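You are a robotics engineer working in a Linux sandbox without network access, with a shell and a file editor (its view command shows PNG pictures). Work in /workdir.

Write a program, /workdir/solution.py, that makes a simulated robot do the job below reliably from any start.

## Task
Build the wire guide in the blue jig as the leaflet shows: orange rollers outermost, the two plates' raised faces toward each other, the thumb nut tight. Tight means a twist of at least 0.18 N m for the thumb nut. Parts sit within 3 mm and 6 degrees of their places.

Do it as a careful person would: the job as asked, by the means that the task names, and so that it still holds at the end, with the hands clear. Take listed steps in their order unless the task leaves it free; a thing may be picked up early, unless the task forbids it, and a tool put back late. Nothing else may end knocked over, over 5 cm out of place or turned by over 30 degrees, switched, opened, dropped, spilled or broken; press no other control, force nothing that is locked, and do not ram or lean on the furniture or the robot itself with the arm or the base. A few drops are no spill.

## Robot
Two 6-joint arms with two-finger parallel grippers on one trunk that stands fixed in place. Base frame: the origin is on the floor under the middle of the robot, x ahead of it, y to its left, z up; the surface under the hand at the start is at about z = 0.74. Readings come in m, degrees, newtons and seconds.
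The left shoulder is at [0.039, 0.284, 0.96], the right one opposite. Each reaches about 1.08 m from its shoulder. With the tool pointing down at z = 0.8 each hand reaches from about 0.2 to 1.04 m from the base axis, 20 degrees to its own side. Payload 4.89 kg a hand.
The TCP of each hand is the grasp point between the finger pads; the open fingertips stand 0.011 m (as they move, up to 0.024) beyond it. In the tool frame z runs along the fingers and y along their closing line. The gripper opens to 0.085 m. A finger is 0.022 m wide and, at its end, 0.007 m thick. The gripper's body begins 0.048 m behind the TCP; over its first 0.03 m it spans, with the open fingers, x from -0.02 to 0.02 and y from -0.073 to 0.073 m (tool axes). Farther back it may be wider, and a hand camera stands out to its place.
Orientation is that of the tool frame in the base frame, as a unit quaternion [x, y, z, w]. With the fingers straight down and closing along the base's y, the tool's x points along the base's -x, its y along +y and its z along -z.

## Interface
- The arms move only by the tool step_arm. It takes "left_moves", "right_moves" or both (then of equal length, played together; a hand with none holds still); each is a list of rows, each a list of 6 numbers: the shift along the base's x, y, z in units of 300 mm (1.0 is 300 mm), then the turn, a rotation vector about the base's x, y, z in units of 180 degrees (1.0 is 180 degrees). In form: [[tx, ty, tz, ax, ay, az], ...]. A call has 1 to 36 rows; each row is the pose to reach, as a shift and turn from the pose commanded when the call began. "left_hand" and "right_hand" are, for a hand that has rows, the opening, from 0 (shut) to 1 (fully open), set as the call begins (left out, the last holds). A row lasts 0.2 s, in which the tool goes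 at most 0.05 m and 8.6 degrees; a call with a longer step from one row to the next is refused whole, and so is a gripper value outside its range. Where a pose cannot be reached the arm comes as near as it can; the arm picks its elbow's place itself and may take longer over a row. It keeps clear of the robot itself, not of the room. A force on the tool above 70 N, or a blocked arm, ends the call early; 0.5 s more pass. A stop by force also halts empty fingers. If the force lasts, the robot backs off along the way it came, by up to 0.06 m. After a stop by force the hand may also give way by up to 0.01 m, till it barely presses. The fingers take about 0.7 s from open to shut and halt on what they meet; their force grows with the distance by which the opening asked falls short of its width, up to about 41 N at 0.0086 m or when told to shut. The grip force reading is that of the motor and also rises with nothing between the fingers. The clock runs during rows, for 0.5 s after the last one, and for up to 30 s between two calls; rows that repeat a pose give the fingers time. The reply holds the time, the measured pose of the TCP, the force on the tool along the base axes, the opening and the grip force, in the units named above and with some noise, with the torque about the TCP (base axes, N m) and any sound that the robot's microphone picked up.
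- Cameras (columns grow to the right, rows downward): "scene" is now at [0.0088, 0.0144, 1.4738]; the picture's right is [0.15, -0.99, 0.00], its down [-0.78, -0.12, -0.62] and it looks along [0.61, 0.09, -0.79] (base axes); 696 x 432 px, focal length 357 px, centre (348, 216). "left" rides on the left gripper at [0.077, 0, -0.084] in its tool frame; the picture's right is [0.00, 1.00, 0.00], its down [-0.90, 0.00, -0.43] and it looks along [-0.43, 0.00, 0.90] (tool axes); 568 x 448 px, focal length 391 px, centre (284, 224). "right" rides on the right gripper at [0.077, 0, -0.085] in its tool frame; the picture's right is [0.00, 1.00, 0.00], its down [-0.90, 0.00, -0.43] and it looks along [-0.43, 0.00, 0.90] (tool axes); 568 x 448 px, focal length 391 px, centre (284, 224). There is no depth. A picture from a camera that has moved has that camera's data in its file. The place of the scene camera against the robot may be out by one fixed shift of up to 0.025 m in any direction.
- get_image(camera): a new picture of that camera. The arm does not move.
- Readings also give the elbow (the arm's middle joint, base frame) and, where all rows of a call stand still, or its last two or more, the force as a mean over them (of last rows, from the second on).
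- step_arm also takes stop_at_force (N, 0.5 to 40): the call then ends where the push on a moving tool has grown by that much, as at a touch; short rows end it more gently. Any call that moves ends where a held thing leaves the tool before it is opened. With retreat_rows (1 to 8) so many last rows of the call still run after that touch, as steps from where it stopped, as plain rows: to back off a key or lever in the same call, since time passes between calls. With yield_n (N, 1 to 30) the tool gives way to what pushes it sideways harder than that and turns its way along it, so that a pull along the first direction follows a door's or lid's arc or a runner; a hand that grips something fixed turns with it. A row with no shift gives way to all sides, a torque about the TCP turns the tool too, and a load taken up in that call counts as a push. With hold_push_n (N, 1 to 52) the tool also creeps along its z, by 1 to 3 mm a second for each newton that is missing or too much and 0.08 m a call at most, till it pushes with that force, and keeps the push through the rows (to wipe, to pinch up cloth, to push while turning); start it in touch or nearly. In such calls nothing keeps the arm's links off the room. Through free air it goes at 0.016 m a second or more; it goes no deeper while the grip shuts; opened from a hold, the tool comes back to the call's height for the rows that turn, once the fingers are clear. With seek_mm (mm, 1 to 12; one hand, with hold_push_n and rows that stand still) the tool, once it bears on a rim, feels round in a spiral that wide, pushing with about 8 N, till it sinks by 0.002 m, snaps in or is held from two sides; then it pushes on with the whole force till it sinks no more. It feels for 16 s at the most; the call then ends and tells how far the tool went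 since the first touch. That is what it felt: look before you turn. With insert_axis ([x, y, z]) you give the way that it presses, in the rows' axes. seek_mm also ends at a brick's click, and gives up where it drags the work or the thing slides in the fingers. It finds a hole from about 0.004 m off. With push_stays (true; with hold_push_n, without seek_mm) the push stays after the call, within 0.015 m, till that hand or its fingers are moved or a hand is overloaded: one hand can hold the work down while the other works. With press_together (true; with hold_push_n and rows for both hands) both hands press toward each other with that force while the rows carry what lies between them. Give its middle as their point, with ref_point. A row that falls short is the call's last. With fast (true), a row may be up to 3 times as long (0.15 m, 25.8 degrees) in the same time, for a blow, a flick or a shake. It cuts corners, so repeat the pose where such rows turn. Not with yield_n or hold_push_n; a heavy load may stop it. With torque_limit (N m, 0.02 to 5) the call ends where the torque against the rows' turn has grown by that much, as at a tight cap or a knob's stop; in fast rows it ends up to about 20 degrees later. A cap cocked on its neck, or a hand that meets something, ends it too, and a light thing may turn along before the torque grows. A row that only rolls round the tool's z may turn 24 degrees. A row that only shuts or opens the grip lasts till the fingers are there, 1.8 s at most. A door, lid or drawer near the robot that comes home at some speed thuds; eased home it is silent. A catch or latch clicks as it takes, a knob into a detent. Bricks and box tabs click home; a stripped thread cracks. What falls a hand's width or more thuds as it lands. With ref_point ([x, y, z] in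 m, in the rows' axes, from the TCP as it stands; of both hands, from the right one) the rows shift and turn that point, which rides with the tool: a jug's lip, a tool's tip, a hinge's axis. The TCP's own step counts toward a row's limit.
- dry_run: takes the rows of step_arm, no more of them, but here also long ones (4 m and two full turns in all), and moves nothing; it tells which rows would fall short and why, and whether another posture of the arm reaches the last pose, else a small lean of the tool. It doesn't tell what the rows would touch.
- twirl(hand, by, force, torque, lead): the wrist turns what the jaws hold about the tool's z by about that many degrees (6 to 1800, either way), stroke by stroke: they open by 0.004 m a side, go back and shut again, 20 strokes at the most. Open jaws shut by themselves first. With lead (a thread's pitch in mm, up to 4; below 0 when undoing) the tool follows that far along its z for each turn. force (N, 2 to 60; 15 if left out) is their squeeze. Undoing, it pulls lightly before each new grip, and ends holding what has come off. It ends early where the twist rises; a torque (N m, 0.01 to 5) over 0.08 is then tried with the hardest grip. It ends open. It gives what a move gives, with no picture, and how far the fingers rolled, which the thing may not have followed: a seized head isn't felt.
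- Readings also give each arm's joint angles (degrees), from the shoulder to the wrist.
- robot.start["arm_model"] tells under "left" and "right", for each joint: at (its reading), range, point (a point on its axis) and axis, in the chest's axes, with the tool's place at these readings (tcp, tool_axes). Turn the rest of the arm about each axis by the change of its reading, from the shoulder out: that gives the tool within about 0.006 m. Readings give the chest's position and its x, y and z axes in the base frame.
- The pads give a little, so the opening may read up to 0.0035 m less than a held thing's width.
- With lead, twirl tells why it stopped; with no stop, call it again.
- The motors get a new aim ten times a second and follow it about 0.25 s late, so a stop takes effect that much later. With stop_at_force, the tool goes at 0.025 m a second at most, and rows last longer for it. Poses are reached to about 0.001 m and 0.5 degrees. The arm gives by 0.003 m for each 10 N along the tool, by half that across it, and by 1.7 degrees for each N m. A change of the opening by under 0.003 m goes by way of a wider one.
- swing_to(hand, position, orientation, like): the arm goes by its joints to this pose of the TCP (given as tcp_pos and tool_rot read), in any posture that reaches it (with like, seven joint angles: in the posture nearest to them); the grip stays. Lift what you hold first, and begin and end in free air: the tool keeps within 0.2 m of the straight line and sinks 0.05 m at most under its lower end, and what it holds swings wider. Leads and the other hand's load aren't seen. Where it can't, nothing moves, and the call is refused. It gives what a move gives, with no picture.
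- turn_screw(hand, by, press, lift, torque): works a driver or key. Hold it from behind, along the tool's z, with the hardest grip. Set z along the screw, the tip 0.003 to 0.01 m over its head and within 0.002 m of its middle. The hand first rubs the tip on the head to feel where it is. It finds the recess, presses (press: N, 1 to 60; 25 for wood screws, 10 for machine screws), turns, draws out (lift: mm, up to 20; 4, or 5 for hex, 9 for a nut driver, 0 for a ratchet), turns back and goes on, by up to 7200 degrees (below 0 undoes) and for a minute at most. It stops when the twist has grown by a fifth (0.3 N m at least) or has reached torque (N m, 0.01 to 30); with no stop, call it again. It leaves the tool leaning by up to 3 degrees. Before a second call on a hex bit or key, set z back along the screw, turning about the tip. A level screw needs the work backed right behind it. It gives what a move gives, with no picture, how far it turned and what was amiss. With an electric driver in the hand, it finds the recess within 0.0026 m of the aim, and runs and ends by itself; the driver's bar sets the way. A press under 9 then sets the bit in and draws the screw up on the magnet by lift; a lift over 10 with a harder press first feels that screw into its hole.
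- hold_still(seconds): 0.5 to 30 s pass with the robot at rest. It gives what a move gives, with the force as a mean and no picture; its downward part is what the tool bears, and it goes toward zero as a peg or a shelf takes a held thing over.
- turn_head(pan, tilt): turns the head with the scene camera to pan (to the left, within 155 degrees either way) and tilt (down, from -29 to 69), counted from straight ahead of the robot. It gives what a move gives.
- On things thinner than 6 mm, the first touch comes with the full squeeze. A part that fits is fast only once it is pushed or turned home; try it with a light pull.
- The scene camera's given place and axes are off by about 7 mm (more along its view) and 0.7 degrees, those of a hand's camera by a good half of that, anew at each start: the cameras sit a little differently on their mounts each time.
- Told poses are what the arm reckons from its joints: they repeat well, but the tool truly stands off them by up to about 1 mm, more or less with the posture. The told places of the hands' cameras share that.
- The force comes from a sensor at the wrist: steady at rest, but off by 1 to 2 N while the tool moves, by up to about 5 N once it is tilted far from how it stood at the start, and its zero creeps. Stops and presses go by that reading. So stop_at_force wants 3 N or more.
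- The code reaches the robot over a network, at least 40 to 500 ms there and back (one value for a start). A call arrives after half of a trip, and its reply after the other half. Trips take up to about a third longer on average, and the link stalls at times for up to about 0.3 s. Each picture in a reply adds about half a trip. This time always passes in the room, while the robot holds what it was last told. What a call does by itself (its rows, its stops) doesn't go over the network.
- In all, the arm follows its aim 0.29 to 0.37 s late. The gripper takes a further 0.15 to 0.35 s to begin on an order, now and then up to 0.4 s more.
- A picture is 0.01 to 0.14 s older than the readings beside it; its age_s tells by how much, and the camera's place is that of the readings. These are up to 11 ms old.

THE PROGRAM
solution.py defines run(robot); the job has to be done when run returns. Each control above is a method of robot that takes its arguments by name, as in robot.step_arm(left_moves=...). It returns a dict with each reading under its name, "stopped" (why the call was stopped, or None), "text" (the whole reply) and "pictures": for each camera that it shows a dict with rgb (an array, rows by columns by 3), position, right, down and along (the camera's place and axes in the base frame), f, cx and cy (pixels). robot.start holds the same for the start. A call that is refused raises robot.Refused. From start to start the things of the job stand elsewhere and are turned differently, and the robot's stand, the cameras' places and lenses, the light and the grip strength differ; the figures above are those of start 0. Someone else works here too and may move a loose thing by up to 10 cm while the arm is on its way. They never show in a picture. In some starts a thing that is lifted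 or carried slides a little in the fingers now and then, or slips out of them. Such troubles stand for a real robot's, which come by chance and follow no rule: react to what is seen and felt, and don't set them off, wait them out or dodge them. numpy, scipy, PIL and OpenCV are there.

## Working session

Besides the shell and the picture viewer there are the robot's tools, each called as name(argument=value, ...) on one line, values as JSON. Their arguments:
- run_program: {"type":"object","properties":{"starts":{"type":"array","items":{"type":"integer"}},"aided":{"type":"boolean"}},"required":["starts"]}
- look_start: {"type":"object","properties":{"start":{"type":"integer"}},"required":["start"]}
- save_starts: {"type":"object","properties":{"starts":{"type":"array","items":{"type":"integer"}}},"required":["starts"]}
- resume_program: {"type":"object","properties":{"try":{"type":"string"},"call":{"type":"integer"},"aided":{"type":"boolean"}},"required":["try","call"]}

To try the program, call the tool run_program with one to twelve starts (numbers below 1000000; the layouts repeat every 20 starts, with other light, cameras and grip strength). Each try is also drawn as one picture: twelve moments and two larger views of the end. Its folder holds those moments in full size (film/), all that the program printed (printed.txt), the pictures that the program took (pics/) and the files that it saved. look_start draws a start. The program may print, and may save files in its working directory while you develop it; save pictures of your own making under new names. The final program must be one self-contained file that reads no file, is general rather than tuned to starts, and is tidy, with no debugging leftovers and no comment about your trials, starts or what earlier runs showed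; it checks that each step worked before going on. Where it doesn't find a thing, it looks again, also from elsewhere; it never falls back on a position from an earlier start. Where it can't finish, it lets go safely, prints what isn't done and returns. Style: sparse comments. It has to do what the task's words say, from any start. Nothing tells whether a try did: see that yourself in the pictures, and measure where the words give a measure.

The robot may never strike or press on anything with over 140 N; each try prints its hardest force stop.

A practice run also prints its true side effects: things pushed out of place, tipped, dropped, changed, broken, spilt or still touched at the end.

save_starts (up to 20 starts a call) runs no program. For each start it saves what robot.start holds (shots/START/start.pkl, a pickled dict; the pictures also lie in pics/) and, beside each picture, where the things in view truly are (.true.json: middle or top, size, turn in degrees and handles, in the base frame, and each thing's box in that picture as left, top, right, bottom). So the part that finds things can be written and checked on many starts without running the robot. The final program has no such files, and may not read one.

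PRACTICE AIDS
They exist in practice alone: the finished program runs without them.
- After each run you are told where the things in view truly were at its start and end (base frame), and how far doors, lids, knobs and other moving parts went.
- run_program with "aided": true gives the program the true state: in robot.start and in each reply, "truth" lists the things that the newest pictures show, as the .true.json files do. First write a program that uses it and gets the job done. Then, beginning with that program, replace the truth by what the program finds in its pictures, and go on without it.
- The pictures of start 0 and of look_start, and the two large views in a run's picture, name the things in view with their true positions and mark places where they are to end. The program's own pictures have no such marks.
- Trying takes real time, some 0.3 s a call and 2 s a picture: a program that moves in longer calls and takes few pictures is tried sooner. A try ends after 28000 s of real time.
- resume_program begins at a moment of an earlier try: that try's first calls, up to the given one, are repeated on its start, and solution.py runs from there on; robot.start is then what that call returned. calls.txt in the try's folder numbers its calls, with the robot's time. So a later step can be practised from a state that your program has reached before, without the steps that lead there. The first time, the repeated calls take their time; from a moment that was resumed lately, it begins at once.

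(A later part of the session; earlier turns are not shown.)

```bash
cd /workdir; cat src/e_hand.py src/f_grasps.py src/g_cell.py
```

```text
# ---------------------------------------------------------------- moving

class Trouble(Exception):
    """Something went otherwise than planned; a new look may mend it."""


class Failure(Exception):
    """The job can't be finished."""


def between(A, B, step, degrees=8):
    ya, yb = hand_yaw(A), hand_yaw(B)
    Ra = turn('z', -ya) @ A[:3, :3]
    tip = Rot.from_matrix(turn('z', -yb) @ B[:3, :3] @ Ra.T).as_rotvec()
    count = int(max(1, np.ceil(np.linalg.norm(B[:3, 3] - A[:3, 3]) / step),
                    np.ceil(np.hypot(yb - ya, np.degrees(np.linalg.norm(tip))) / degrees)))
    return [pose(A[:3, 3] + s * (B[:3, 3] - A[:3, 3]), turn('z', ya + s * (yb - ya)) @ Rot.from_rotvec(s * tip).as_matrix() @ Ra)
            for s in np.arange(1, count + 1) / count]


class Hand:
    def __init__(self, robot, side):
        self.robot, self.side = robot, side
        self.sign = 1 if side == 'left' else -1
        self.base = np.array(robot.start['arm_model'][side]['point'][0][:2])
        self.part, self.held, self.width, self.way = None, None, 0.0, []
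        self.read(robot.start)
        picture = robot.start['pictures'][side]
        u, _, vt = np.linalg.svd(np.c_[picture['right'], picture['down'], picture['along']])
        self.mount, self.calibrated = inv(self.T) @ pose(picture['position'], u @ vt), False

    def read(self, reply):
        self.T = pose(reply[f'{self.side}_tcp_pos'], Rot.from_quat(reply[f'{self.side}_tool_rot']).as_matrix())
        self.opening = reply[f'{self.side}_opening']
        if self.part:
            self.part.T = self.T @ self.held
            self.way, name = [self.way[0], self.part.centre], self.part.kind.name
            if self.opening < 1.5 * MM or 'left the tool' in (reply['stopped'] or ''):
                self.part = None
                raise Trouble(f'the {name} slipped out')
            if abs(self.opening - self.width) > 2 * MM:
                self.width = self.opening
                raise Trouble(f'the {name} shifted in the fingers')
        return reply['stopped']

    def rows(self, poses):
        rows, last = [], np.zeros(3)
        for T in poses:
            v = Rot.from_matrix(T[:3, :3] @ self.T[:3, :3].T).as_rotvec() / np.pi
            last = v - 2 * v / np.linalg.norm(v) if np.linalg.norm(v - last) > 1.2 else v
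            rows.append([*(T[:3, 3] - self.T[:3, 3]) / 0.3, *last])
        return {f'{self.side}_moves': np.array(rows).tolist()}

    def play(self, poses, opening=None, **options):
        if opening is not None:
            options[f'{self.side}_hand'] = float(np.clip(opening / 0.085, 0, 1))
        return self.read(self.robot.step_arm(**self.rows(poses), **options))

    def move(self, *goals, step=0.045, opening=None):
        poses = [T for A, B in zip((self.T,) + goals, goals) for T in between(A, B, step)] + [goals[-1]]
        size = 36 if np.ptp([hand_yaw(T) for T in [self.T] + poses]) < 160 else 20
        for k in range(0, len(poses), size):
            stopped = self.play(poses[k:k + size], None if k else opening)
            if stopped:
                raise Trouble(f'the {self.side} arm was stopped: {stopped}')
        if np.linalg.norm(self.T[:3, 3] - goals[-1][:3, 3]) > 8 * MM:
            raise Trouble(f'the {self.side} arm fell short')

    def feel(self, goal, step, force):
        """Goes straight down to the goal, or till it touches something."""
        height = self.T[2, 3] - goal[2, 3]
        return self.play(between(raised(goal, height), goal, max(step, height / 35)), stop_at_force=force)

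    def grip(self, opening):
        self.play([self.T] * 3, opening)

    def take(self, part, G, width):
        """Shuts the fingers on the part, having come to the grasp G. Tells whether they hold it."""
        self.grip(0)
        if not max(min(width, part.kind.width * MM, part.model.height) - 3.5 * MM, 1.5 * MM) < self.opening < width + 2 * MM:
            return False
        held = inv(G) @ part.T
        held[:3, :3] = Rot.from_matrix(held[:3, :3]).as_matrix()
        held[:3, 3] += apply(inv(self.T), part.centre) * (1, 0, 1) - apply(held, part.model.middle)
        self.part, self.held, self.width, self.way, part.slot = part, held, self.opening, [part.centre], None
        return True

    def release(self, opening):
        self.part, self.way = None, []
        self.grip(opening)

    def look(self):
        return View(self.robot.get_image(camera=self.side)['pictures'][self.side], self.T, self.mount, self.opening)

    def points(self, opening):
        P = hand_points(round(opening, 3))
        return np.vstack([P, apply(self.held, self.part.model.hull)]) if self.part else P

    def near_enough(self, T):
        wrist = T[:2, 3] - 0.242 * T[:2, 2]
        return -155 < self.sign * hand_yaw(T) < 135 and 0.28 < np.linalg.norm(wrist - self.base) < 0.905

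    def reaches(self, T):
        poses = between(self.T, raised(T, 0.06), 0.3, 25) + [T]
        return 'every row is in reach' in self.robot.dry_run(**self.rows(poses))['text']


# ---------------------------------------------------------------- grasps

Grasp = namedtuple('Grasp', 'T width cost')
STEEPEST, FLATTEST, PASSING_LEAN = 28, -62, 20


def right_way_up(part):
    """The part's pose with its z upward, if it looks the same from both ends."""
    alike = part.kind in (PIN, ORANGE, WHITE, SPACER)
    return turned(part.kind, part.T, FLIP) if alike and part.T[2, 2] < 0 else part.T


def standing_grasps(part, leans, shifts=(0,), up=(0, 0, 1)):
    """From above, the fingers on both sides of a part that stands on one of its ends."""
    kind, T, width, tip = part.kind, part.T, part.kind.width, part.kind.tip
    if T[:3, 2] @ up < 0:
        T = turned(kind, T, FLIP)
        width, tip = (38, 3) if kind is PLATE else (width, tip)
    shifts = (0, -18, 18, -36, 36) if kind is PLATE else shifts
    for spin in range(0, 360, {PLATE: 180, BOLT: 90}.get(kind, 6)):
        for lean in leans:
            height = tip + 10 * np.cos(np.radians(lean)) + 11 * np.sin(np.radians(abs(lean)))
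            for x in shifts:
                G = T @ hand_pose(turn('z', spin) @ (x * MM, 0, height * MM), spin, lean) @ pose((0, 0, 10 * MM - tip_reach(width * MM)))
                yield Grasp(G, width * MM, abs(lean) / 10 + abs(x) / (10 if kind is PLATE else 2))


def corner_grasp(part, foot, axis, yaw, lean, along, beyond):
    """The fingers' lowest corner lies `along` the axis from the foot and `beyond` it (mm)."""
    R = hand_pose((0, 0, 0), yaw, lean)[:3, :3]
    corner = foot + (axis * along + np.cross(R[:, 1], axis) * -beyond) * MM
    return pose(corner - R @ (11 * MM, 0, tip_reach(part.kind.width * MM)), R)


def turning_grasps(part):
    """Grasps from which a turn about the closing line stands the part up, or lays it down if it is on its head."""
    kind, tilt = part.kind, tilt_of(part.T)
    if tilt > 165:
        T = turned(kind, part.T, FLIP)
        for yaw in range(-150, 150, 10):
            yield Grasp(corner_grasp(part, T[:3, 3], T[:3, 2], yaw, STEEPEST, 3, 9), kind.width * MM, 0)
        return
    for T in [part.T] + [turned(kind, part.T, FLIP)] * (kind not in (BOLT, NUT)):
        tilt, axis = tilt_of(T), T[:3, 2]
        if tilt < 96:
            lean = STEEPEST * min(tilt, 90) / 90
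            along = {PIN: 15, BOLT: 12}.get(kind, 3) + 22 * np.sin(np.radians(tilt - lean))
            for beyond in (11, 8, 5.5, 3):
                G = corner_grasp(part, T[:3, 3], axis, np.degrees(np.arctan2(-axis[1], -axis[0])), lean, along, beyond)
                yield Grasp(G, kind.width * MM, 1 - beyond / 11)


def lying_grasps(part):
    """From above, at any angle to a lying part; best right across it, else from end to end."""
    heading, hull = np.degrees(np.arctan2(part.T[1, 2], part.T[0, 2])), part.hull - part.centre
    for spin, shift, lean, beyond in product(range(0, 360, 15), (0, -4, 4, -8.5, 8.5), (0, 14, 26), (8, 5.5, 3)):
        R = hand_pose((0, 0, 0), heading + spin, lean)[:3, :3]
        width, skew = np.ptp(hull @ R[:, 1]), abs(wrap(4 * spin)) / 4
        tip = part.centre + turn('z', heading + spin) @ (shift * MM, 0, (11 * np.sin(np.radians(lean)) - beyond) * MM)
        cost = 1 - beyond / 8 + abs(shift) / 6 + lean / 10 + skew / 8 + 2 * (45 < spin % 180 < 135)
        if width < 0.07:
            yield Grasp(pose(tip, R) @ pose((0, 0, -tip_reach(width))), width, cost)


# ---------------------------------------------------------------- the work place

HIGH = 1.05
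# x, y, yaw, lean of the left hand: the usual round, and a wider one that looks from other sides
ROUND = [(0.6, 0.38, 0, 10), (0.35, 0.38, 0, 0), (0.35, 0.1, 0, 0), (0.35, -0.18, 0, 0), (0.6, -0.18, 0, 10), (0.6, 0.1, 0, 10)]
WIDE_ROUND = [(0.74, 0.55, -60, 0), (0.6, 0.66, 0, 5), (0.35, 0.64, 0, 0), (0.45, 0.25, -90, 0), (0.3, -0.22, -60, 5),
              (0.55, -0.22, -45, 20), (0.7, -0.05, -30, 10), (0.78, 0.2, -90, 0), (0.7, 0.1, 80, 0)]
# yaw and lean of close views
ANGLES = [(70, 0), (10, -15), (-45, 15), (-90, 0)]


class Cell:
    """Knows where things are, and moves the hands among them."""

    def __init__(self, robot):
        self.robot, self.left, self.right = robot, Hand(robot, 'left'), Hand(robot, 'right')
        self.table = self.leaflet = self.jig = self.stand = None
        self.loose, self.built = [], []

    def things(self, *but):
        return [t for t in (self.leaflet, self.jig, self.stand, *self.built, *self.loose) if t and t not in but]

    def near(self, place, radius, *but):
        return [t for t in self.things(self.leaflet, *but) if t.model.distance(apply(inv(t.T), place)) < radius]

    def on_table(self, place, margin=0.015):
        return (place[..., :2] @ self.table[:, :2].T + self.table[:, 2]).max(axis=-1) < -margin

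    def needed(self, kind):
        return sum(step.kind is kind for step in STEPS[len(self.built):])

    def park(self, hand):
        goal = hand_pose((0.35, 0.52 * hand.sign, HIGH), 0)
        if np.linalg.norm(hand.T[:3, 3] - goal[:3, 3]) > 0.01:
            self.carry(hand, goal)

    def make_way(self, hand):
        self.park(self.right if hand is self.left else self.left)

    def reaches(self, hand, T):
        self.make_way(hand)
        return hand.reaches(T)

    def travel(self, hand, goal, opening=None):
        self.make_way(hand)
        self.carry(hand, goal, opening)

    def carry(self, hand, goal, opening=None):
        """Up, across at the lowest height that clears everything, and down."""
        points, things = hand.points(max(hand.opening, opening or 0)), self.things(hand.part)
        z = max(T[2, 3] + TABLE + 0.04 - apply(T, points)[:, 2].min() for T in (hand.T, goal))
        for z in np.arange(z, z + 0.35, 0.012):
            A, B = (raised(T, max(0, z - T[2, 3])) for T in (hand.T, goal))
            if gaps([A] + between(A, B, 0.015), points, things).min() > (0.02 if hand.part else 0.012):
                break
        way = [T for T, end in ((A, hand.T), (B, goal)) if T[2, 3] - end[2, 3] > MM] + [goal]
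        if opening is not None and way[0] is A and gaps([hand.T], points, things)[0] < 0.012:
            hand.move(way.pop(0))
        hand.move(*way, opening=opening)

    def look_at(self, hand, place, yaw, lean, distance):
        """A picture of the place from as near to this yaw, lean and distance as the hand can come."""
        changes = [(a, b, c) for a in (0, -15, 15, -30, 30, -50, 50) for b in (0, 10, 20, 30) for c in (0, 0.03, 0.06, 0.1, 0.16)]
        for a, b, c in sorted(changes, key=lambda v: abs(v[0]) / 20 + v[1] / 10 + v[2] / 0.04):
            T = hand_pose(place, yaw + a, lean + b) @ pose((0, 0, -distance - c))
            if hand.near_enough(T) and gaps([T], hand_points(0.085), self.things())[0] > 0.015 and self.reaches(hand, T):
                self.travel(hand, T, 0.085)
                return hand.look()
        return None

    def look_round(self, hand, place, distance):
        angles = [(yaw * hand.sign, lean) for yaw, lean in ANGLES]
        angles = min(angles, angles[::-1], key=lambda a: abs(a[0][0] - hand_yaw(hand.T)))
        return [view for yaw, lean in angles if (view := self.look_at(hand, place, yaw, lean, distance))]

    def overlook(self, stations):
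        views = []
        for x, y, yaw, lean in stations:
            self.travel(self.left, hand_pose((x, y, HIGH), yaw, lean), 0.085)
            views.append(self.left.look())
        return views

    def calibrate(self, hand, thing):
        """Finds how the hand's camera truly sits, from views of a thing of known shape. Returns its pose and the views."""
        views = self.look_round(hand, apply(thing.T, (0, 0, thing.model.height)), 0.09)
        for view in views:
            view.explain([t for t in self.things(thing) if t.slot is None])
        if len(views) > 1:
            mount, T, share = align_camera(views, hand.mount, thing, self.near(thing.centre, 0.15, thing))
            if share > 0.55:
                hand.mount, hand.calibrated = mount, True
                return T, [view.remounted(mount) for view in views]
        raise Trouble(f'the {hand.side} camera could not be checked against the {thing.kind.name}')

    def find_jig(self, views):
        """Finds the leaflet and the jig, and sets the left camera right by the jig."""
        self.leaflet = find_leaflet(views)
        for view in views:
            view.explain(self.things(self.jig))
        self.jig = next(iter(find(views, JIG, self.on_table)), None)
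        if not self.jig:
            raise Trouble('the jig is not in sight')
        T, close = self.calibrate(self.left, self.jig)
        self.jig.T = max(twins(JIG, T), key=lambda T: fit(close, POCKET, T, [0.5, 0.5, 0, 0, 0, 0]).merit)
        views = [view.remounted(self.left.mount) for view in views]
        self.leaflet = find_leaflet(views)
        return views

    def find_stand(self, views):
        """Finds the axle stand, and sees from its side what it holds and so which end is which."""
        before, self.stand = self.stand, next(iter(find(views, STAND, self.on_table)), None)
        view = self.stand and self.look_at(self.left, self.stand.centre, wrap(2 * yaw_of(self.stand.T) + 180) / 2, 15, 0.13)
        options = []
        for T in twins(STAND, self.stand.T) if view else ():
            found = fit([view], STAND.model, T, [4, 4, 0, 0, 0, 1.5])
            fits = [(fit([view], kind.model, found.T @ slot, [0.5, 0.5, 0.3, 1.5, 1.5, 0], others=[Thing(STAND, found.T)]), kind, slot)
                    for kind, slot in SLOTS]
            parts = [Thing(kind, found.T @ slot, slot) for f, kind, slot in fits if f.share > 0.5]
            as_before = bool(before) and T[:3, 0] @ before.T[:3, 0] > 0.9
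            if found.share > 0.4:
                options.append(((as_before, found.merit + sum(max(f.merit, 0) for f, _, _ in fits)), found.T, parts))
        if not options:
            self.stand = before
            raise Trouble('the axle stand is not in sight')
        _, self.stand.T, self.loose = max(options, key=lambda option: option[0])

    def survey(self, wide):
        """Looks over the whole table and lists the loose things anew."""
        views = self.overlook(ROUND)
        self.table = ConvexHull(np.vstack([view.table_points() for view in views])).equations
        views += self.overlook(WIDE_ROUND * wide)
        if not self.left.calibrated:
            views = self.find_jig(views)
        for view in views:
            view.explain(self.things(self.stand, *self.loose))
        self.find_stand(views)
        for view in views:
            view.explain([self.stand] + self.loose)
        for kind in STANDING:
            self.loose += find(views, kind, self.on_table)[:self.needed(kind)]
        for plate in self.parts(PLATE):
            plate.sure = False
        return views

    def parts(self, kind):
        return [part for part in self.loose if part.kind is kind]

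    def lacks(self, kind):
        return len(self.parts(kind)) < self.needed(kind)

    def search(self, kind, views, way):
        """Looks closely wherever the views show something like a lost part, and along the way that it was carried."""
        places = []
        for view in views:
            view.confine(self.on_table)
        for _ in range(2):
            if found := recognise(views, kind, self.on_table, []):
                places.append(found.centre)
                for view in views:
                    view.explain([found])
        for place in places + [np.r_[place[:2], TABLE + 0.02] for place in way]:
            if self.lacks(kind) and (part := self.examine(kind, place)):
                self.loose.append(part)

    def examine(self, kind, place):
        """Finds out from several sides how a part lies that is at or near the place. None if there is none."""
        for _ in range(3):
            views = self.look_round(self.left, place, 0.085)
            for view in views:
                view.explain(self.things())
                view.confine(self.on_table)
            allowed = lambda p: self.on_table(p) and np.linalg.norm(p - place) < 0.14
            part = recognise(views, kind, allowed, self.near(place, 0.08))
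            if not part:
                break
            if np.linalg.norm(part.centre - place) < 0.04:
                return part if part.sure else None
            place = part.centre
        return None

    def make_sure(self, kind):
        for part in self.parts(kind):
            if not part.sure:
                self.loose.remove(part)
                self.loose += filter(None, [self.examine(kind, part.centre)])

    def move_stand(self, T):
        self.stand.T = T
        for part in self.loose:
            if part.slot is not None:
                part.T = T @ part.slot

    def check_place(self, view, part):
        """Refines the part's place by a view from right above it. Tells whether it is there."""
        others = self.near(part.centre, 0.06, part)
        if part.slot is not None:
            stand = fit([view], STAND.model, self.stand.T, [3, 3, 0.3, 0, 0, 1.5], others=self.near(self.stand.centre, 0.1, self.stand))
            if stand.share < 0.45:
                raise Trouble('the axle stand is not where it was')
            self.move_stand(stand.T)
            return True
        spins = part.kind in (PLATE, BOLT) or 15 < tilt_of(part.T) < 165
        found, *rivals = [fit([view], part.model, T, [3, 3, 0.2, 0, 0, 2 * spins], others=others) for T in twins(part.kind, part.T)]
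        if found.share < (0.33 if part.kind in (PIN, BOLT) else 0.5) or any(rival.merit > found.merit for rival in rivals):
            return False
        part.T = found.T
        view.explain(self.things())
        close = lambda p: np.linalg.norm(p - part.centre) < 0.09
        if any(t.sure for kind in STANDING for t in find([view], kind, close)):
            raise Trouble('something has been put beside the ' + part.kind.name)
        return True
```

```bash
cd /workdir; cat src/h_job.py
```

```text
# ---------------------------------------------------------------- the job

class Job(Cell):
    def goal(self, step):
        return self.jig.T @ flat(step.x * MM, 0, step.z * MM) @ (FLIP if step.flipped else np.eye(4))

    def choose_grasp(self, hand, part, grasps):
        """The grasp in reach with the most room on both sides of the fingers, and the opening for it."""
        things, options = self.things(part), []
        for grasp in grasps:
            if not hand.near_enough(grasp.T):
                continue
            for slack in (14, 8, 5):
                opening = grasp.width + slack * MM
                gap, above = gaps([grasp.T, raised(grasp.T, 5 * MM)], hand.points(opening), things) / MM
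                if gap > 0.4 and above > 1.5:
                    awkward = abs(hand_yaw(grasp.T) + 45 * hand.sign) / 100
                    options.append((min(above, slack / 2, 6) - grasp.cost - awkward, grasp, opening))
                    if above > slack / 2:
                        break
        options.sort(key=lambda option: -option[0])
        return next((option[1:] for option in options[:25] if self.reaches(hand, option[1].T)), None)

    def pick(self, hand, part, grasp, opening):
        """Takes the part. Returns False if it turned out to lie otherwise than listed."""
        if not hand.calibrated:
            self.calibrate(hand, self.stand)
        G, before = grasp.T, part.T
        above = part.hull[:, 2].max() - apply(G, hand.points(opening))[:, 2].min() + (0.022 if part.slot is None else 0.032)
        self.travel(hand, raised(G, above), opening)
        if not self.check_place(hand.look(), part):
            part.sure = False
            return False
        G = part.T @ inv(before) @ G
        if gaps([raised(G, 2 * MM)], hand.points(opening), self.things(part))[0] < 0.5 * MM:
            return False
        hand.move(raised(G, above - 0.012), step=0.01)
        hand.feel(G, 4 * MM, 6)
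        if hand.T[2, 3] - G[2, 3] > 2 * MM:
            raise Trouble(f'the fingers met something on the way to the {part.kind.name}')
        if not hand.take(part, G, grasp.width):
            hand.release(opening)
            raise Trouble(f'the fingers missed the {part.kind.name}')
        hand.move(raised(hand.T, 0.025), step=0.008)
        return True

    def check_hold(self, hand):
        """Sees whether the part has slid in the fingers, and takes that into account."""
        part, view, look = hand.part, [hand.look()], dict(margin=2)
        still = fit(view, part.model, part.T, [0.3, 0.3, 0.3, 0, 0, 0], **look)
        slid = fit(view, part.model, part.T, [0, 0, 6, 0, 0, 0], **look)
        if part.kind is PLATE or slid.share < 0.4:
            slid = fit(view, part.model, slid.T, [3, 0, 3, 0, 4, 0], hand.T[:3, :3], **look)
        shift = np.abs(apply(slid.T, part.model.hull) - part.hull).max() * (slid.merit > 0.9 * still.merit)
        if max(still.share, slid.share) < 0.35 or shift > 0.025:
            raise Trouble(f'the {part.kind.name} sits askew in the fingers')
        if shift > 1.5 * MM:
            part.T, hand.held = slid.T, inv(hand.T) @ slid.T

    def free_places(self, part):
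        """Places on the open table that both hands reach, nearest first."""
        grid = np.array([(x, y, TABLE) for x in np.arange(0.3, 0.76, 0.03) for y in np.arange(-0.25, 0.5, 0.03)])
        grid = np.array([p for p in grid if self.on_table(p, 0.09) and np.linalg.norm(p[:2] - self.left.base) < 0.8])
        room = np.min([t.model.distance(apply(inv(t.T), grid)) for t in self.things(part)], axis=0)
        room -= np.linalg.norm(part.model.hull - part.model.middle, axis=1).max()
        cost = np.linalg.norm(grid - part.centre, axis=1) - 8 * np.minimum(room, 0.06)
        return grid[np.argsort(cost)][room[np.argsort(cost)] > 0.015]

    def landing(self, hand, part, held, width, upright):
        """A pose of the hand in which the held part rests on the table, or a pin stands in the axle stand."""
        kind, axis = part.kind, DOWN[:3, :3] @ held[:3, 2]
        plumb = np.degrees(np.arctan2(axis[0], axis[2]))
        if abs(axis[1]) > (0.2 if upright else 0.98):
            leans = [] if upright else [0]
        else:
            turns = (0,) + (180,) * (kind not in (BOLT, NUT)) if upright else (90, -90) * (kind is not PLATE)
            leans = [lean for lean in wrap(plumb + np.array(turns)) if FLATTEST - 7 < lean < STEEPEST + 4]
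        if upright and kind is PIN:
            taken = [t.slot[0, 3] / MM for t in self.parts(PIN) if t.slot is not None]
            places = [apply(self.stand.T, (x * MM, 0, 4 * MM)) for x in STAND_HOLES if not np.isclose(x, taken).any()]
        else:
            places = self.free_places(part)[:40:2]
        options = []
        for lean in leans:
            for rank, place in enumerate(places):
                outward = np.degrees(np.arctan2(*(place[:2] - hand.base)[::-1]))
                # A flat hand must lie across the arm, or the wrist would come down on the table.
                yaws = [outward + side + d for side in (90, -90) for d in range(-30, 31, 10)] if lean < -35 else range(-120, 121, 20)
                for yaw in yaws:
                    P = hand_pose((0, 0, 0), yaw, lean)
                    T = P @ held
                    P[:3, 3] = place - (*apply(T, part.model.middle)[:2], apply(T, part.model.hull)[:, 2].min())
                    foot_astray = 0 if upright else abs(np.degrees(np.arctan2(-T[1, 2], -T[0, 2])) + 30) / 40
                    if hand.near_enough(P):
                        options.append((rank / 2 + foot_astray + abs(wrap(yaw - hand_yaw(part.T @ inv(held)))) / 90, P))
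        points, things = hand_points(round(width + 10 * MM, 3)), self.things(part)
        options.sort(key=lambda option: option[0])
        return next((P for _, P in options[:200] if gaps([raised(P, 5 * MM)], points, things)[0] > 2.5 * MM
                     and gaps([raised(P, 0.012)], points, things)[0] > 8 * MM and self.reaches(hand, P)), None)

    def set_down(self, hand):
        part = hand.part
        for upright in (True, False):
            P = self.landing(hand, part, hand.held, hand.width, upright)
            if P is not None:
                break
        else:
            raise Failure(f'there is no room to put the {part.kind.name} down')
        racked = upright and part.kind is PIN
        self.travel(hand, raised(P, 0.028 if racked else 0.014))
        hand.feel(raised(P, -5 * MM), 2 * MM, 4)
        short = hand.T[2, 3] - P[2, 3]
        if racked and short > 8 * MM:
            hand.play([hand.T] * 2, hold_push_n=6, seek_mm=4, insert_axis=[0, 0, -1])
            short = hand.T[2, 3] - P[2, 3]
        hand.release(hand.width + 10 * MM)
        hand.move(raised(hand.T, 0.05), step=0.012)
        part.T, part.sure = settled(part.kind, raised(part.T, -short)), racked or upright and short < 8 * MM
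        if racked:
            part.slot = flat(min(STAND_HOLES, key=lambda x: abs(x * MM - apply(inv(self.stand.T), part.centre)[0])) * MM, 0, 4 * MM)
            self.move_stand(self.stand.T)
            if short > 8 * MM:
                part.slot = None
                raise Trouble('the pin did not go into the axle stand')

    def rearrange(self, part, clear_round=True):
        """Stands a fallen part up, or takes it to where the left hand can do more with it, or moves what is in the way."""
        if not part.sure:
            return self.make_sure(part.kind)
        tilt = tilt_of(right_way_up(part))
        on_end = abs(tilt - 90) > (35 if part.kind is PLATE else 75)
        choices = [(self.left, turning_grasps(part))] * (tilt > 15 and part.kind is not PLATE)
        for hand in (self.left, self.right):
            choices.append((hand, standing_grasps(part, (0, 12, 24, -15), (0, -5, 5)) if on_end else lying_grasps(part)))
        for hand, grasps in choices:
            if choice := self.choose_grasp(hand, part, grasps):
                return self.pick(hand, part, *choice) and self.set_down(hand)
        neighbours = [t for t in self.near(part.centre, 0.06, part) if t in self.loose and t.slot is None]
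        if not (clear_round and neighbours):
            raise Trouble(f'neither hand can get at the {part.kind.name}')
        self.rearrange(min(neighbours, key=lambda t: t.model.distance(apply(inv(t.T), part.centre))), False)

    def turn_over(self, plate):
        """The left hand holds the plate up on end; the right one takes it by its other face and lays it down."""
        left, right = self.left, self.right
        self.travel(left, hand_pose((0.5, 0, TABLE + 0.18), 90, PASSING_LEAN - 90))
        self.check_hold(left)
        grasps = [grasp for grasp in standing_grasps(plate, [PASSING_LEAN], up=(0, -1, 0))
                  if grasp.T[2, 2] < 0 and abs(grasp.T[2, 3] - left.T[2, 3]) > 0.028]
        G, width, _ = min(grasps, key=lambda grasp: grasp.cost)
        right.move(pose((0, -0.05, 0)) @ G, opening=0.052)
        right.move(G, step=0.008)
        holder, free = (right, left) if right.take(plate, G, width) else (left, right)
        free.release(0.052)
        free.move(pose((0, 0.07 * free.sign, 0)) @ free.T, step=0.015)
        self.set_down(holder)

    def fetch(self, step):
        """Works toward having the step's part in the left hand, and tells whether it is there."""
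        self.make_sure(step.kind)
        if self.lacks(step.kind):
            raise Trouble(f'one {step.kind.name} is missing')
        wrong_face = lambda t: t.kind is PLATE and (t.T[2, 2] < 0) != step.flipped
        part = min(self.parts(step.kind), key=lambda t: (wrong_face(t), t.slot is not None, np.linalg.norm(t.centre - self.jig.centre)))
        part.T, turn_over = right_way_up(part), wrong_face(part)
        leans = [PASSING_LEAN] if turn_over else (0, 10, 18, 26) if step.kind in (PIN, BOLT) else [0]
        ready = abs(tilt_of(part.T) - 90) > 35 if step.kind is PLATE else tilt_of(part.T) < 15
        choice = ready and self.choose_grasp(self.left, part, standing_grasps(part, leans))
        if not choice:
            self.rearrange(part)
        elif self.pick(self.left, part, *choice) and turn_over:
            self.turn_over(part)
        return self.left.part is not None

    def seat(self, step):
        """The step's goal, spun so that the fingers hold the part across the jig or wherever they have room."""
        hand, goal = self.left, self.goal(step)
        goals = [goal @ flat(0, 0, 0, spin) for spin in range(0, 360, {PLATE: 360, BOLT: 90}.get(step.kind, 2))]
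        wish = wrap(2 * (yaw_of(goal) + 90)) / 2 - 90 * (step.kind is not BOLT)
        goals.sort(key=lambda T: abs(hand_yaw(T @ inv(hand.held)) - wish))
        points, things = hand_points(round(hand.width + 8 * MM, 3)), self.things(hand.part)
        for T in goals:
            P = T @ inv(hand.held)
            if gaps([raised(P, 2 * MM)], points, things)[0] > 2 * MM and hand.reaches(P):
                return T
        raise Trouble(f'the hand has no room at the place of the {step.name}')

    def insert(self, step):
        """Lowers the held part into its place until it is felt to be home."""
        hand, goal = self.left, self.seat(step)
        aim = lambda dz: raised(goal @ inv(hand.held), dz * MM)
        short = lambda: (hand.T[2, 3] - aim(0)[2, 3]) / MM
        force = 5 if step.kind is NUT else 12
        self.travel(hand, aim(step.entry + 22))
        for _ in range(3):
            self.check_hold(hand)
            hand.move(aim(step.entry + 5), step=4 * MM)
            hand.feel(aim(-7), 3 * MM, force)
            if short() > 1.5:
                self.check_hold(hand)
            if short() > 1.5:
                hand.play([hand.T] * 2, hold_push_n=force, seek_mm=3, insert_axis=[0, 0, -1])
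            if short() < (10 if step.kind in (ORANGE, WHITE, SPACER) else 1.8):
                return
            hand.move(raised(hand.T, (step.entry + 22 - short()) * MM), step=6 * MM)
        raise Trouble(f'the {step.name} does not go in')

    def in_place(self, step, views=()):
        """Whether the step's part is seen in its place; a pin or the bolt must be seen there from two sides."""
        goal, model, thin = self.goal(step), step.kind.model, step.kind in (PIN, BOLT)
        spread = [0.7, 0.7, 3 if step.kind is NUT else 0.5, 1.5 * thin, 1.5 * thin, 0.3]
        seen = lambda view: view and fit([view], model, goal, spread, others=self.built[:STEPS.index(step)]).share > 0.55
        yaws = (-10, -80) if hand_yaw(self.left.T) < -45 else (-80, -10)
        views = chain(views, (self.look_at(self.left, apply(goal, model.middle), yaw, 0, 0.09) for yaw in yaws))
        return all(map(seen, islice(views, 2))) if thin else any(map(seen, views))

    def put(self, step):
        hand, part = self.left, self.left.part
        self.insert(step)
        hand.release(hand.width + 8 * MM)
        part.T = self.goal(step)
        hand.move(raised(hand.T, 0.045), step=0.01)
        if not self.in_place(step, [hand.look()]):
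            raise Trouble(f'the {step.name} is not seen in its place')
        self.loose.remove(part)
        self.built.append(part)

    def tighten(self):
        """Runs the nut down until the twist has risen and it is seen to bear on the plate."""
        hand, nut = self.left, self.built[-1]
        seat = self.goal(STEPS[-1]._replace(z=NUT_SEAT))
        choice = self.choose_grasp(hand, nut, standing_grasps(nut, [0]))
        if not choice:
            raise Trouble('the hand has no room at the thumb nut')
        self.travel(hand, raised(choice[0].T, 0.03), choice[1])
        hand.feel(choice[0].T, 4 * MM, 6)
        for _ in range(8):
            stopped = hand.read(self.robot.twirl(hand='left', by=1800, force=15, torque=NUT_TORQUE, lead=THREAD_PITCH))
            found = fit([hand.look()], NUT.model, nut.T, [0.5, 0.5, 3, 0, 0, 0], margin=4)
            if found.share < 0.45:
                break
            nut.T = found.T
            if 'torque asked for' in (stopped or '') and nut.T[2, 3] - seat[2, 3] < 3 * MM:
                return hand.move(raised(hand.T, 0.05), step=0.01)
        self.loose.append(self.built.pop())
        raise Trouble('the thumb nut does not run down tight')

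    def take_stock(self, wide):
        """Frees the hands and finds out anew how things stand."""
        for hand in (self.left, self.right):
            if hand.part:
                self.set_down(hand)
        if len(self.built) == 1 and not self.in_place(STEPS[0]):
            self.built.clear()
        views = self.survey(wide)
        for step in STEPS[len(self.built):][:1]:
            self.make_sure(step.kind)
            if (self.lacks(step.kind) or step.kind is NUT) and self.in_place(step):
                self.built.append(Thing(step.kind, self.goal(step)))
                self.loose = [part for part in self.loose if self.needed(part.kind)]
            if self.lacks(step.kind):
                self.search(step.kind, views, self.left.way + self.right.way)

    def build(self):
        for hand in (self.left, self.right):
            hand.move(raised(hand.T, max(0.0, HIGH - hand.T[2, 3])))
        troubles, known = 0, False
        for _ in range(80):
            try:
                if not known:
                    self.take_stock(wide=troubles > 1)
                    known = True
                if len(self.built) == len(STEPS):
                    return self.tighten()
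                step = STEPS[len(self.built)]
                if self.fetch(step):
                    self.put(step)
                    troubles = 0
            except Trouble as trouble:
                troubles, known = troubles + 1, False
                if troubles > 5:
                    raise Failure(trouble)
                print(f'Looking again: {trouble}.')
        raise Failure('too many tries')

    def withdraw(self):
        for hand in (self.left, self.right):
            if hand.part:
                self.set_down(hand)
            self.park(hand)


def run(robot):
    job = Job(robot)
    try:
        job.build()
        print('The wire guide is built and the thumb nut is tight.')
    except (Failure, robot.Refused) as why:
        missing = [step.name for step in STEPS[len(job.built):]] + ['tightening']
        print(f'Stopped: {why}. Not done: {", ".join(missing)}.')
    try:
        job.withdraw()
    except (Trouble, Failure, robot.Refused) as why:
        print(f'The hands could not be taken clear: {why}.')
```

```bash
cd /workdir; cat src/z_dev.py
```

```text
# ================================================================ dev harness
import pickle, time, traceback, sys
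LOG, OUT = [], []
_print = print
def print(*a):
    OUT.append(' '.join(str(x) for x in a))
_run = run
def _names(ts): return [(t.kind.name, t.T.copy(), t.sure) for t in ts]
def _caller():
    f = sys._getframe(2); n = []
    while f:
        if f.f_code.co_name in ('survey', 'find_stand', 'calibrate', 'examine', 'pick', 'check_hold', 'in_place', 'put', 'tighten', 'set_down'): n.append(f.f_code.co_name)
        f = f.f_back
    return n[0] if n else '?'
def run(robot):
    S = dict(job=None, truth=[], t0=time.time())
    init = Job.__init__
    def job_init(self, r):
        init(self, r); S['job'] = self
    Job.__init__ = job_init
    def look(self):
        r = robot.get_image(camera=self.side); pic = r['pictures'][self.side]; j = S['job']
        S['truth'] = r.get('truth') or []
        small = dict(pic); small['rgb'] = cv2.imencode('.png', np.ascontiguousarray(pic['rgb']))[1]
        LOG.append(dict(tag=_caller(), pic=small, tool=self.T, mount=self.mount, opening=self.opening, side=self.side, truth=S['truth'], step=len(j.built),
                        things=_names(j.things()), held=(self.part.kind.name, self.held) if self.part else None))
        return View(pic, self.T, self.mount, self.opening)
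    Hand.look = look
    TRUE = {'bolt': 'square head bolt'}
    def err(t):
        c = [u for u in S['truth'] if u['name'] == TRUE.get(t.kind.name, t.kind.name)]
        if not c: return f'{t.kind.name} {t.centre.round(3)} tilt {tilt_of(t.T):.0f}'
        u = min(c, key=lambda u: np.linalg.norm(t.centre - u['centre']))
        return f"{t.kind.name} {t.centre.round(3)} tilt {tilt_of(t.T):.0f}/{u['tilt']} err {((t.centre - u['centre']) * 1000).round(1)}"
    def wrap_method(cls, name, after=None, before=None):
        f = getattr(cls, name)
        def g(self, *a, **k):
            if before: before(self, *a, **k)
            r = f(self, *a, **k)
            if after: after(self, r, *a, **k)
            return r
        setattr(cls, name, g)
    wrap_method(Cell, 'calibrate', lambda j, r, h, t: print(f'  cal {h.side} #{len(LOG)}', r[0][:3, 3].round(4), round(yaw_of(r[0]), 2), len(r[1])))
    wrap_method(Cell, 'survey', lambda j, r, k: print(f'  survey #{len(LOG)}', k, [f"{t.kind.name}{'' if t.sure else '? ' + str(t.centre.round(3))}" if t.slot is None else round(t.slot[0, 3] / MM) for t in j.loose]))
    wrap_method(Cell, 'examine', lambda j, r, k, p: print(f'  examine #{len(LOG)}', k.name, p.round(3), r and err(r)))
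    wrap_method(Cell, 'check_place', lambda j, r, v, t: print(f'  place #{len(LOG)}', r, err(t)))
    wrap_method(Job, 'pick', lambda j, r, h, t, g, o: print(f'  pick {h.side} {r} yaw {hand_yaw(g.T):.0f} lean {np.degrees(np.arcsin(-g.T[2, 0])):.0f} slack {(o - g.width) * 1000:.0f} width {h.opening * 1000:.1f}'))
    def hold_before(j, h): S['held'] = h.held
    wrap_method(Job, 'check_hold', lambda j, r, h: print(f'  hold #{len(LOG)}', 'same' if h.held is S['held'] else 'SLID ' + str(((h.held - S['held'])[:3, 3] * 1000).round(1)), err(h.part)), hold_before)
    wrap_method(Job, 'insert', lambda j, r, s: print(f'  insert {s.name}: short {(j.left.part.T[2, 3] - j.goal(s)[2, 3]) * 1000:.1f} side {((j.left.part.T[:2, 3] - j.goal(s)[:2, 3]) * 1000).round(1)} t={S["t"]:.0f} real={time.time() - S["t0"]:.0f}'))
    wrap_method(Job, 'in_place', lambda j, r, s, *a: print(f'  in_place #{len(LOG)} {s.name} {r}'))
    wrap_method(Job, 'set_down', lambda j, r, h: print(f'  set down {h.side} at {h.T[:3, 3].round(3)} yaw {hand_yaw(h.T):.0f} lean {np.degrees(np.arcsin(-h.T[2, 0])):.0f}'))
    def read_before(h, reply):
        S['t'] = reply.get('t', 0)
        extra = [l for l in reply['text'].split('\n') if not l.startswith(('t:', 'left', 'right', 'chest', 'head', 'stopped', 'truth'))]
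        stop = reply['stopped']
        if reply is not robot.start and (extra or (stop and 'changed by as much' not in stop)): print('    >', stop, str(extra)[:300])
    wrap_method(Hand, 'read', None, read_before)
    def reaches(self, T):
        poses = between(self.T, raised(T, 0.06), 0.3, 25) + [T]
        text = robot.dry_run(**self.rows(poses))['text']
        if 'every row is in reach' not in text and S.get('dry') != len(LOG):
            S['dry'] = len(LOG); print('    dry', self.side, len(poses), self.T[:3, 3].round(2), round(hand_yaw(self.T)), T[:3, 3].round(2), round(hand_yaw(T)), repr(text[:420]))
        return 'every row is in reach' in text
    Hand.reaches = reaches
    if DROPS:
        rng = np.random.default_rng(int(abs(robot.start['pictures']['left']['rgb'].astype(int).sum())) + SEED); done = set()
        def drop(j, step):
            h = j.left
            if step.name in done or not any(step.name.startswith(d) for d in DROPS): return
            done.add(step.name)
            if rng.random() > DROP_CHANCE: return
            goal = raised(j.seat(step) @ inv(h.held), (step.entry + 22) * MM)
            f = rng.uniform(*DROP_AT); mid = between(h.T, goal, 0.002)
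            T = mid[min(len(mid) - 1, int(f * len(mid)))]; T = raised(T, max(h.T[2, 3], goal[2, 3]) - T[2, 3] + rng.uniform(0, 0.02))
            T = T @ pose(rot=turn('y', rng.uniform(*DROP_TILT) * (0.3 if step.kind is PLATE else 1)))
            while gaps([T], h.points(0.085), j.things(h.part))[0] < 0.01: T = raised(T, 0.005)
            if not h.reaches(T): return
            j.travel(h, T); print('  DROP', step.name, round(f, 2), h.part.centre.round(3), round(tilt_of(h.part.T)))
            w = h.way; h.part = None
            d = (goal[:3, 3] - h.T[:3, 3]) * (1, 1, 0); d *= min(1, 0.1 / np.linalg.norm(d)) * (rng.random() < 0.7)
            h.play([pose(d * s + (0, 0, 0.02 * s)) @ h.T for s in (0.1, 0.35, 0.7, 1)], h.width + 0.02); h.grip(0); h.way = w
            raise Trouble('dropped on purpose')
        wrap_method(Job, 'insert', None, drop)
    if not TWIRL:
        Job.tighten = lambda j: None
    if FLIPS:
        flipped = set()
        def flip_first(j, step):
            if step.kind is PLATE and step.name not in flipped:
                flipped.add(step.name); j.make_sure(PLATE)
                plate = [p for p in j.parts(PLATE) if (p.T[2, 2] < 0) == step.flipped][0]
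                choice = j.choose_grasp(j.left, plate, standing_grasps(plate, [PASSING_LEAN]))
                if choice and j.pick(j.left, plate, *choice):
                    print('  FLIP on purpose'); j.turn_over(plate)
        wrap_method(Job, 'fetch', None, flip_first)
    wrap_method(Hand, 'take', lambda h, r, t, G, w: h.side == 'right' and print(f'  take right {r} {h.opening * 1000:.1f} of {w * 1000:.1f} at {h.T[:3, 3].round(3)}'))
    if LAST:
        def enough(j, step):
            if len(j.built) >= LAST: raise Failure('enough')
        wrap_method(Job, 'fetch', None, enough)
    try:
        _run(robot)
    except Exception:
        print(traceback.format_exc())
    pickle.dump(LOG, open('log.pkl', 'wb'))
    open('out.txt', 'w').write('\n'.join(OUT) + '\n')
    _print(OUT[-1][-400:])
```

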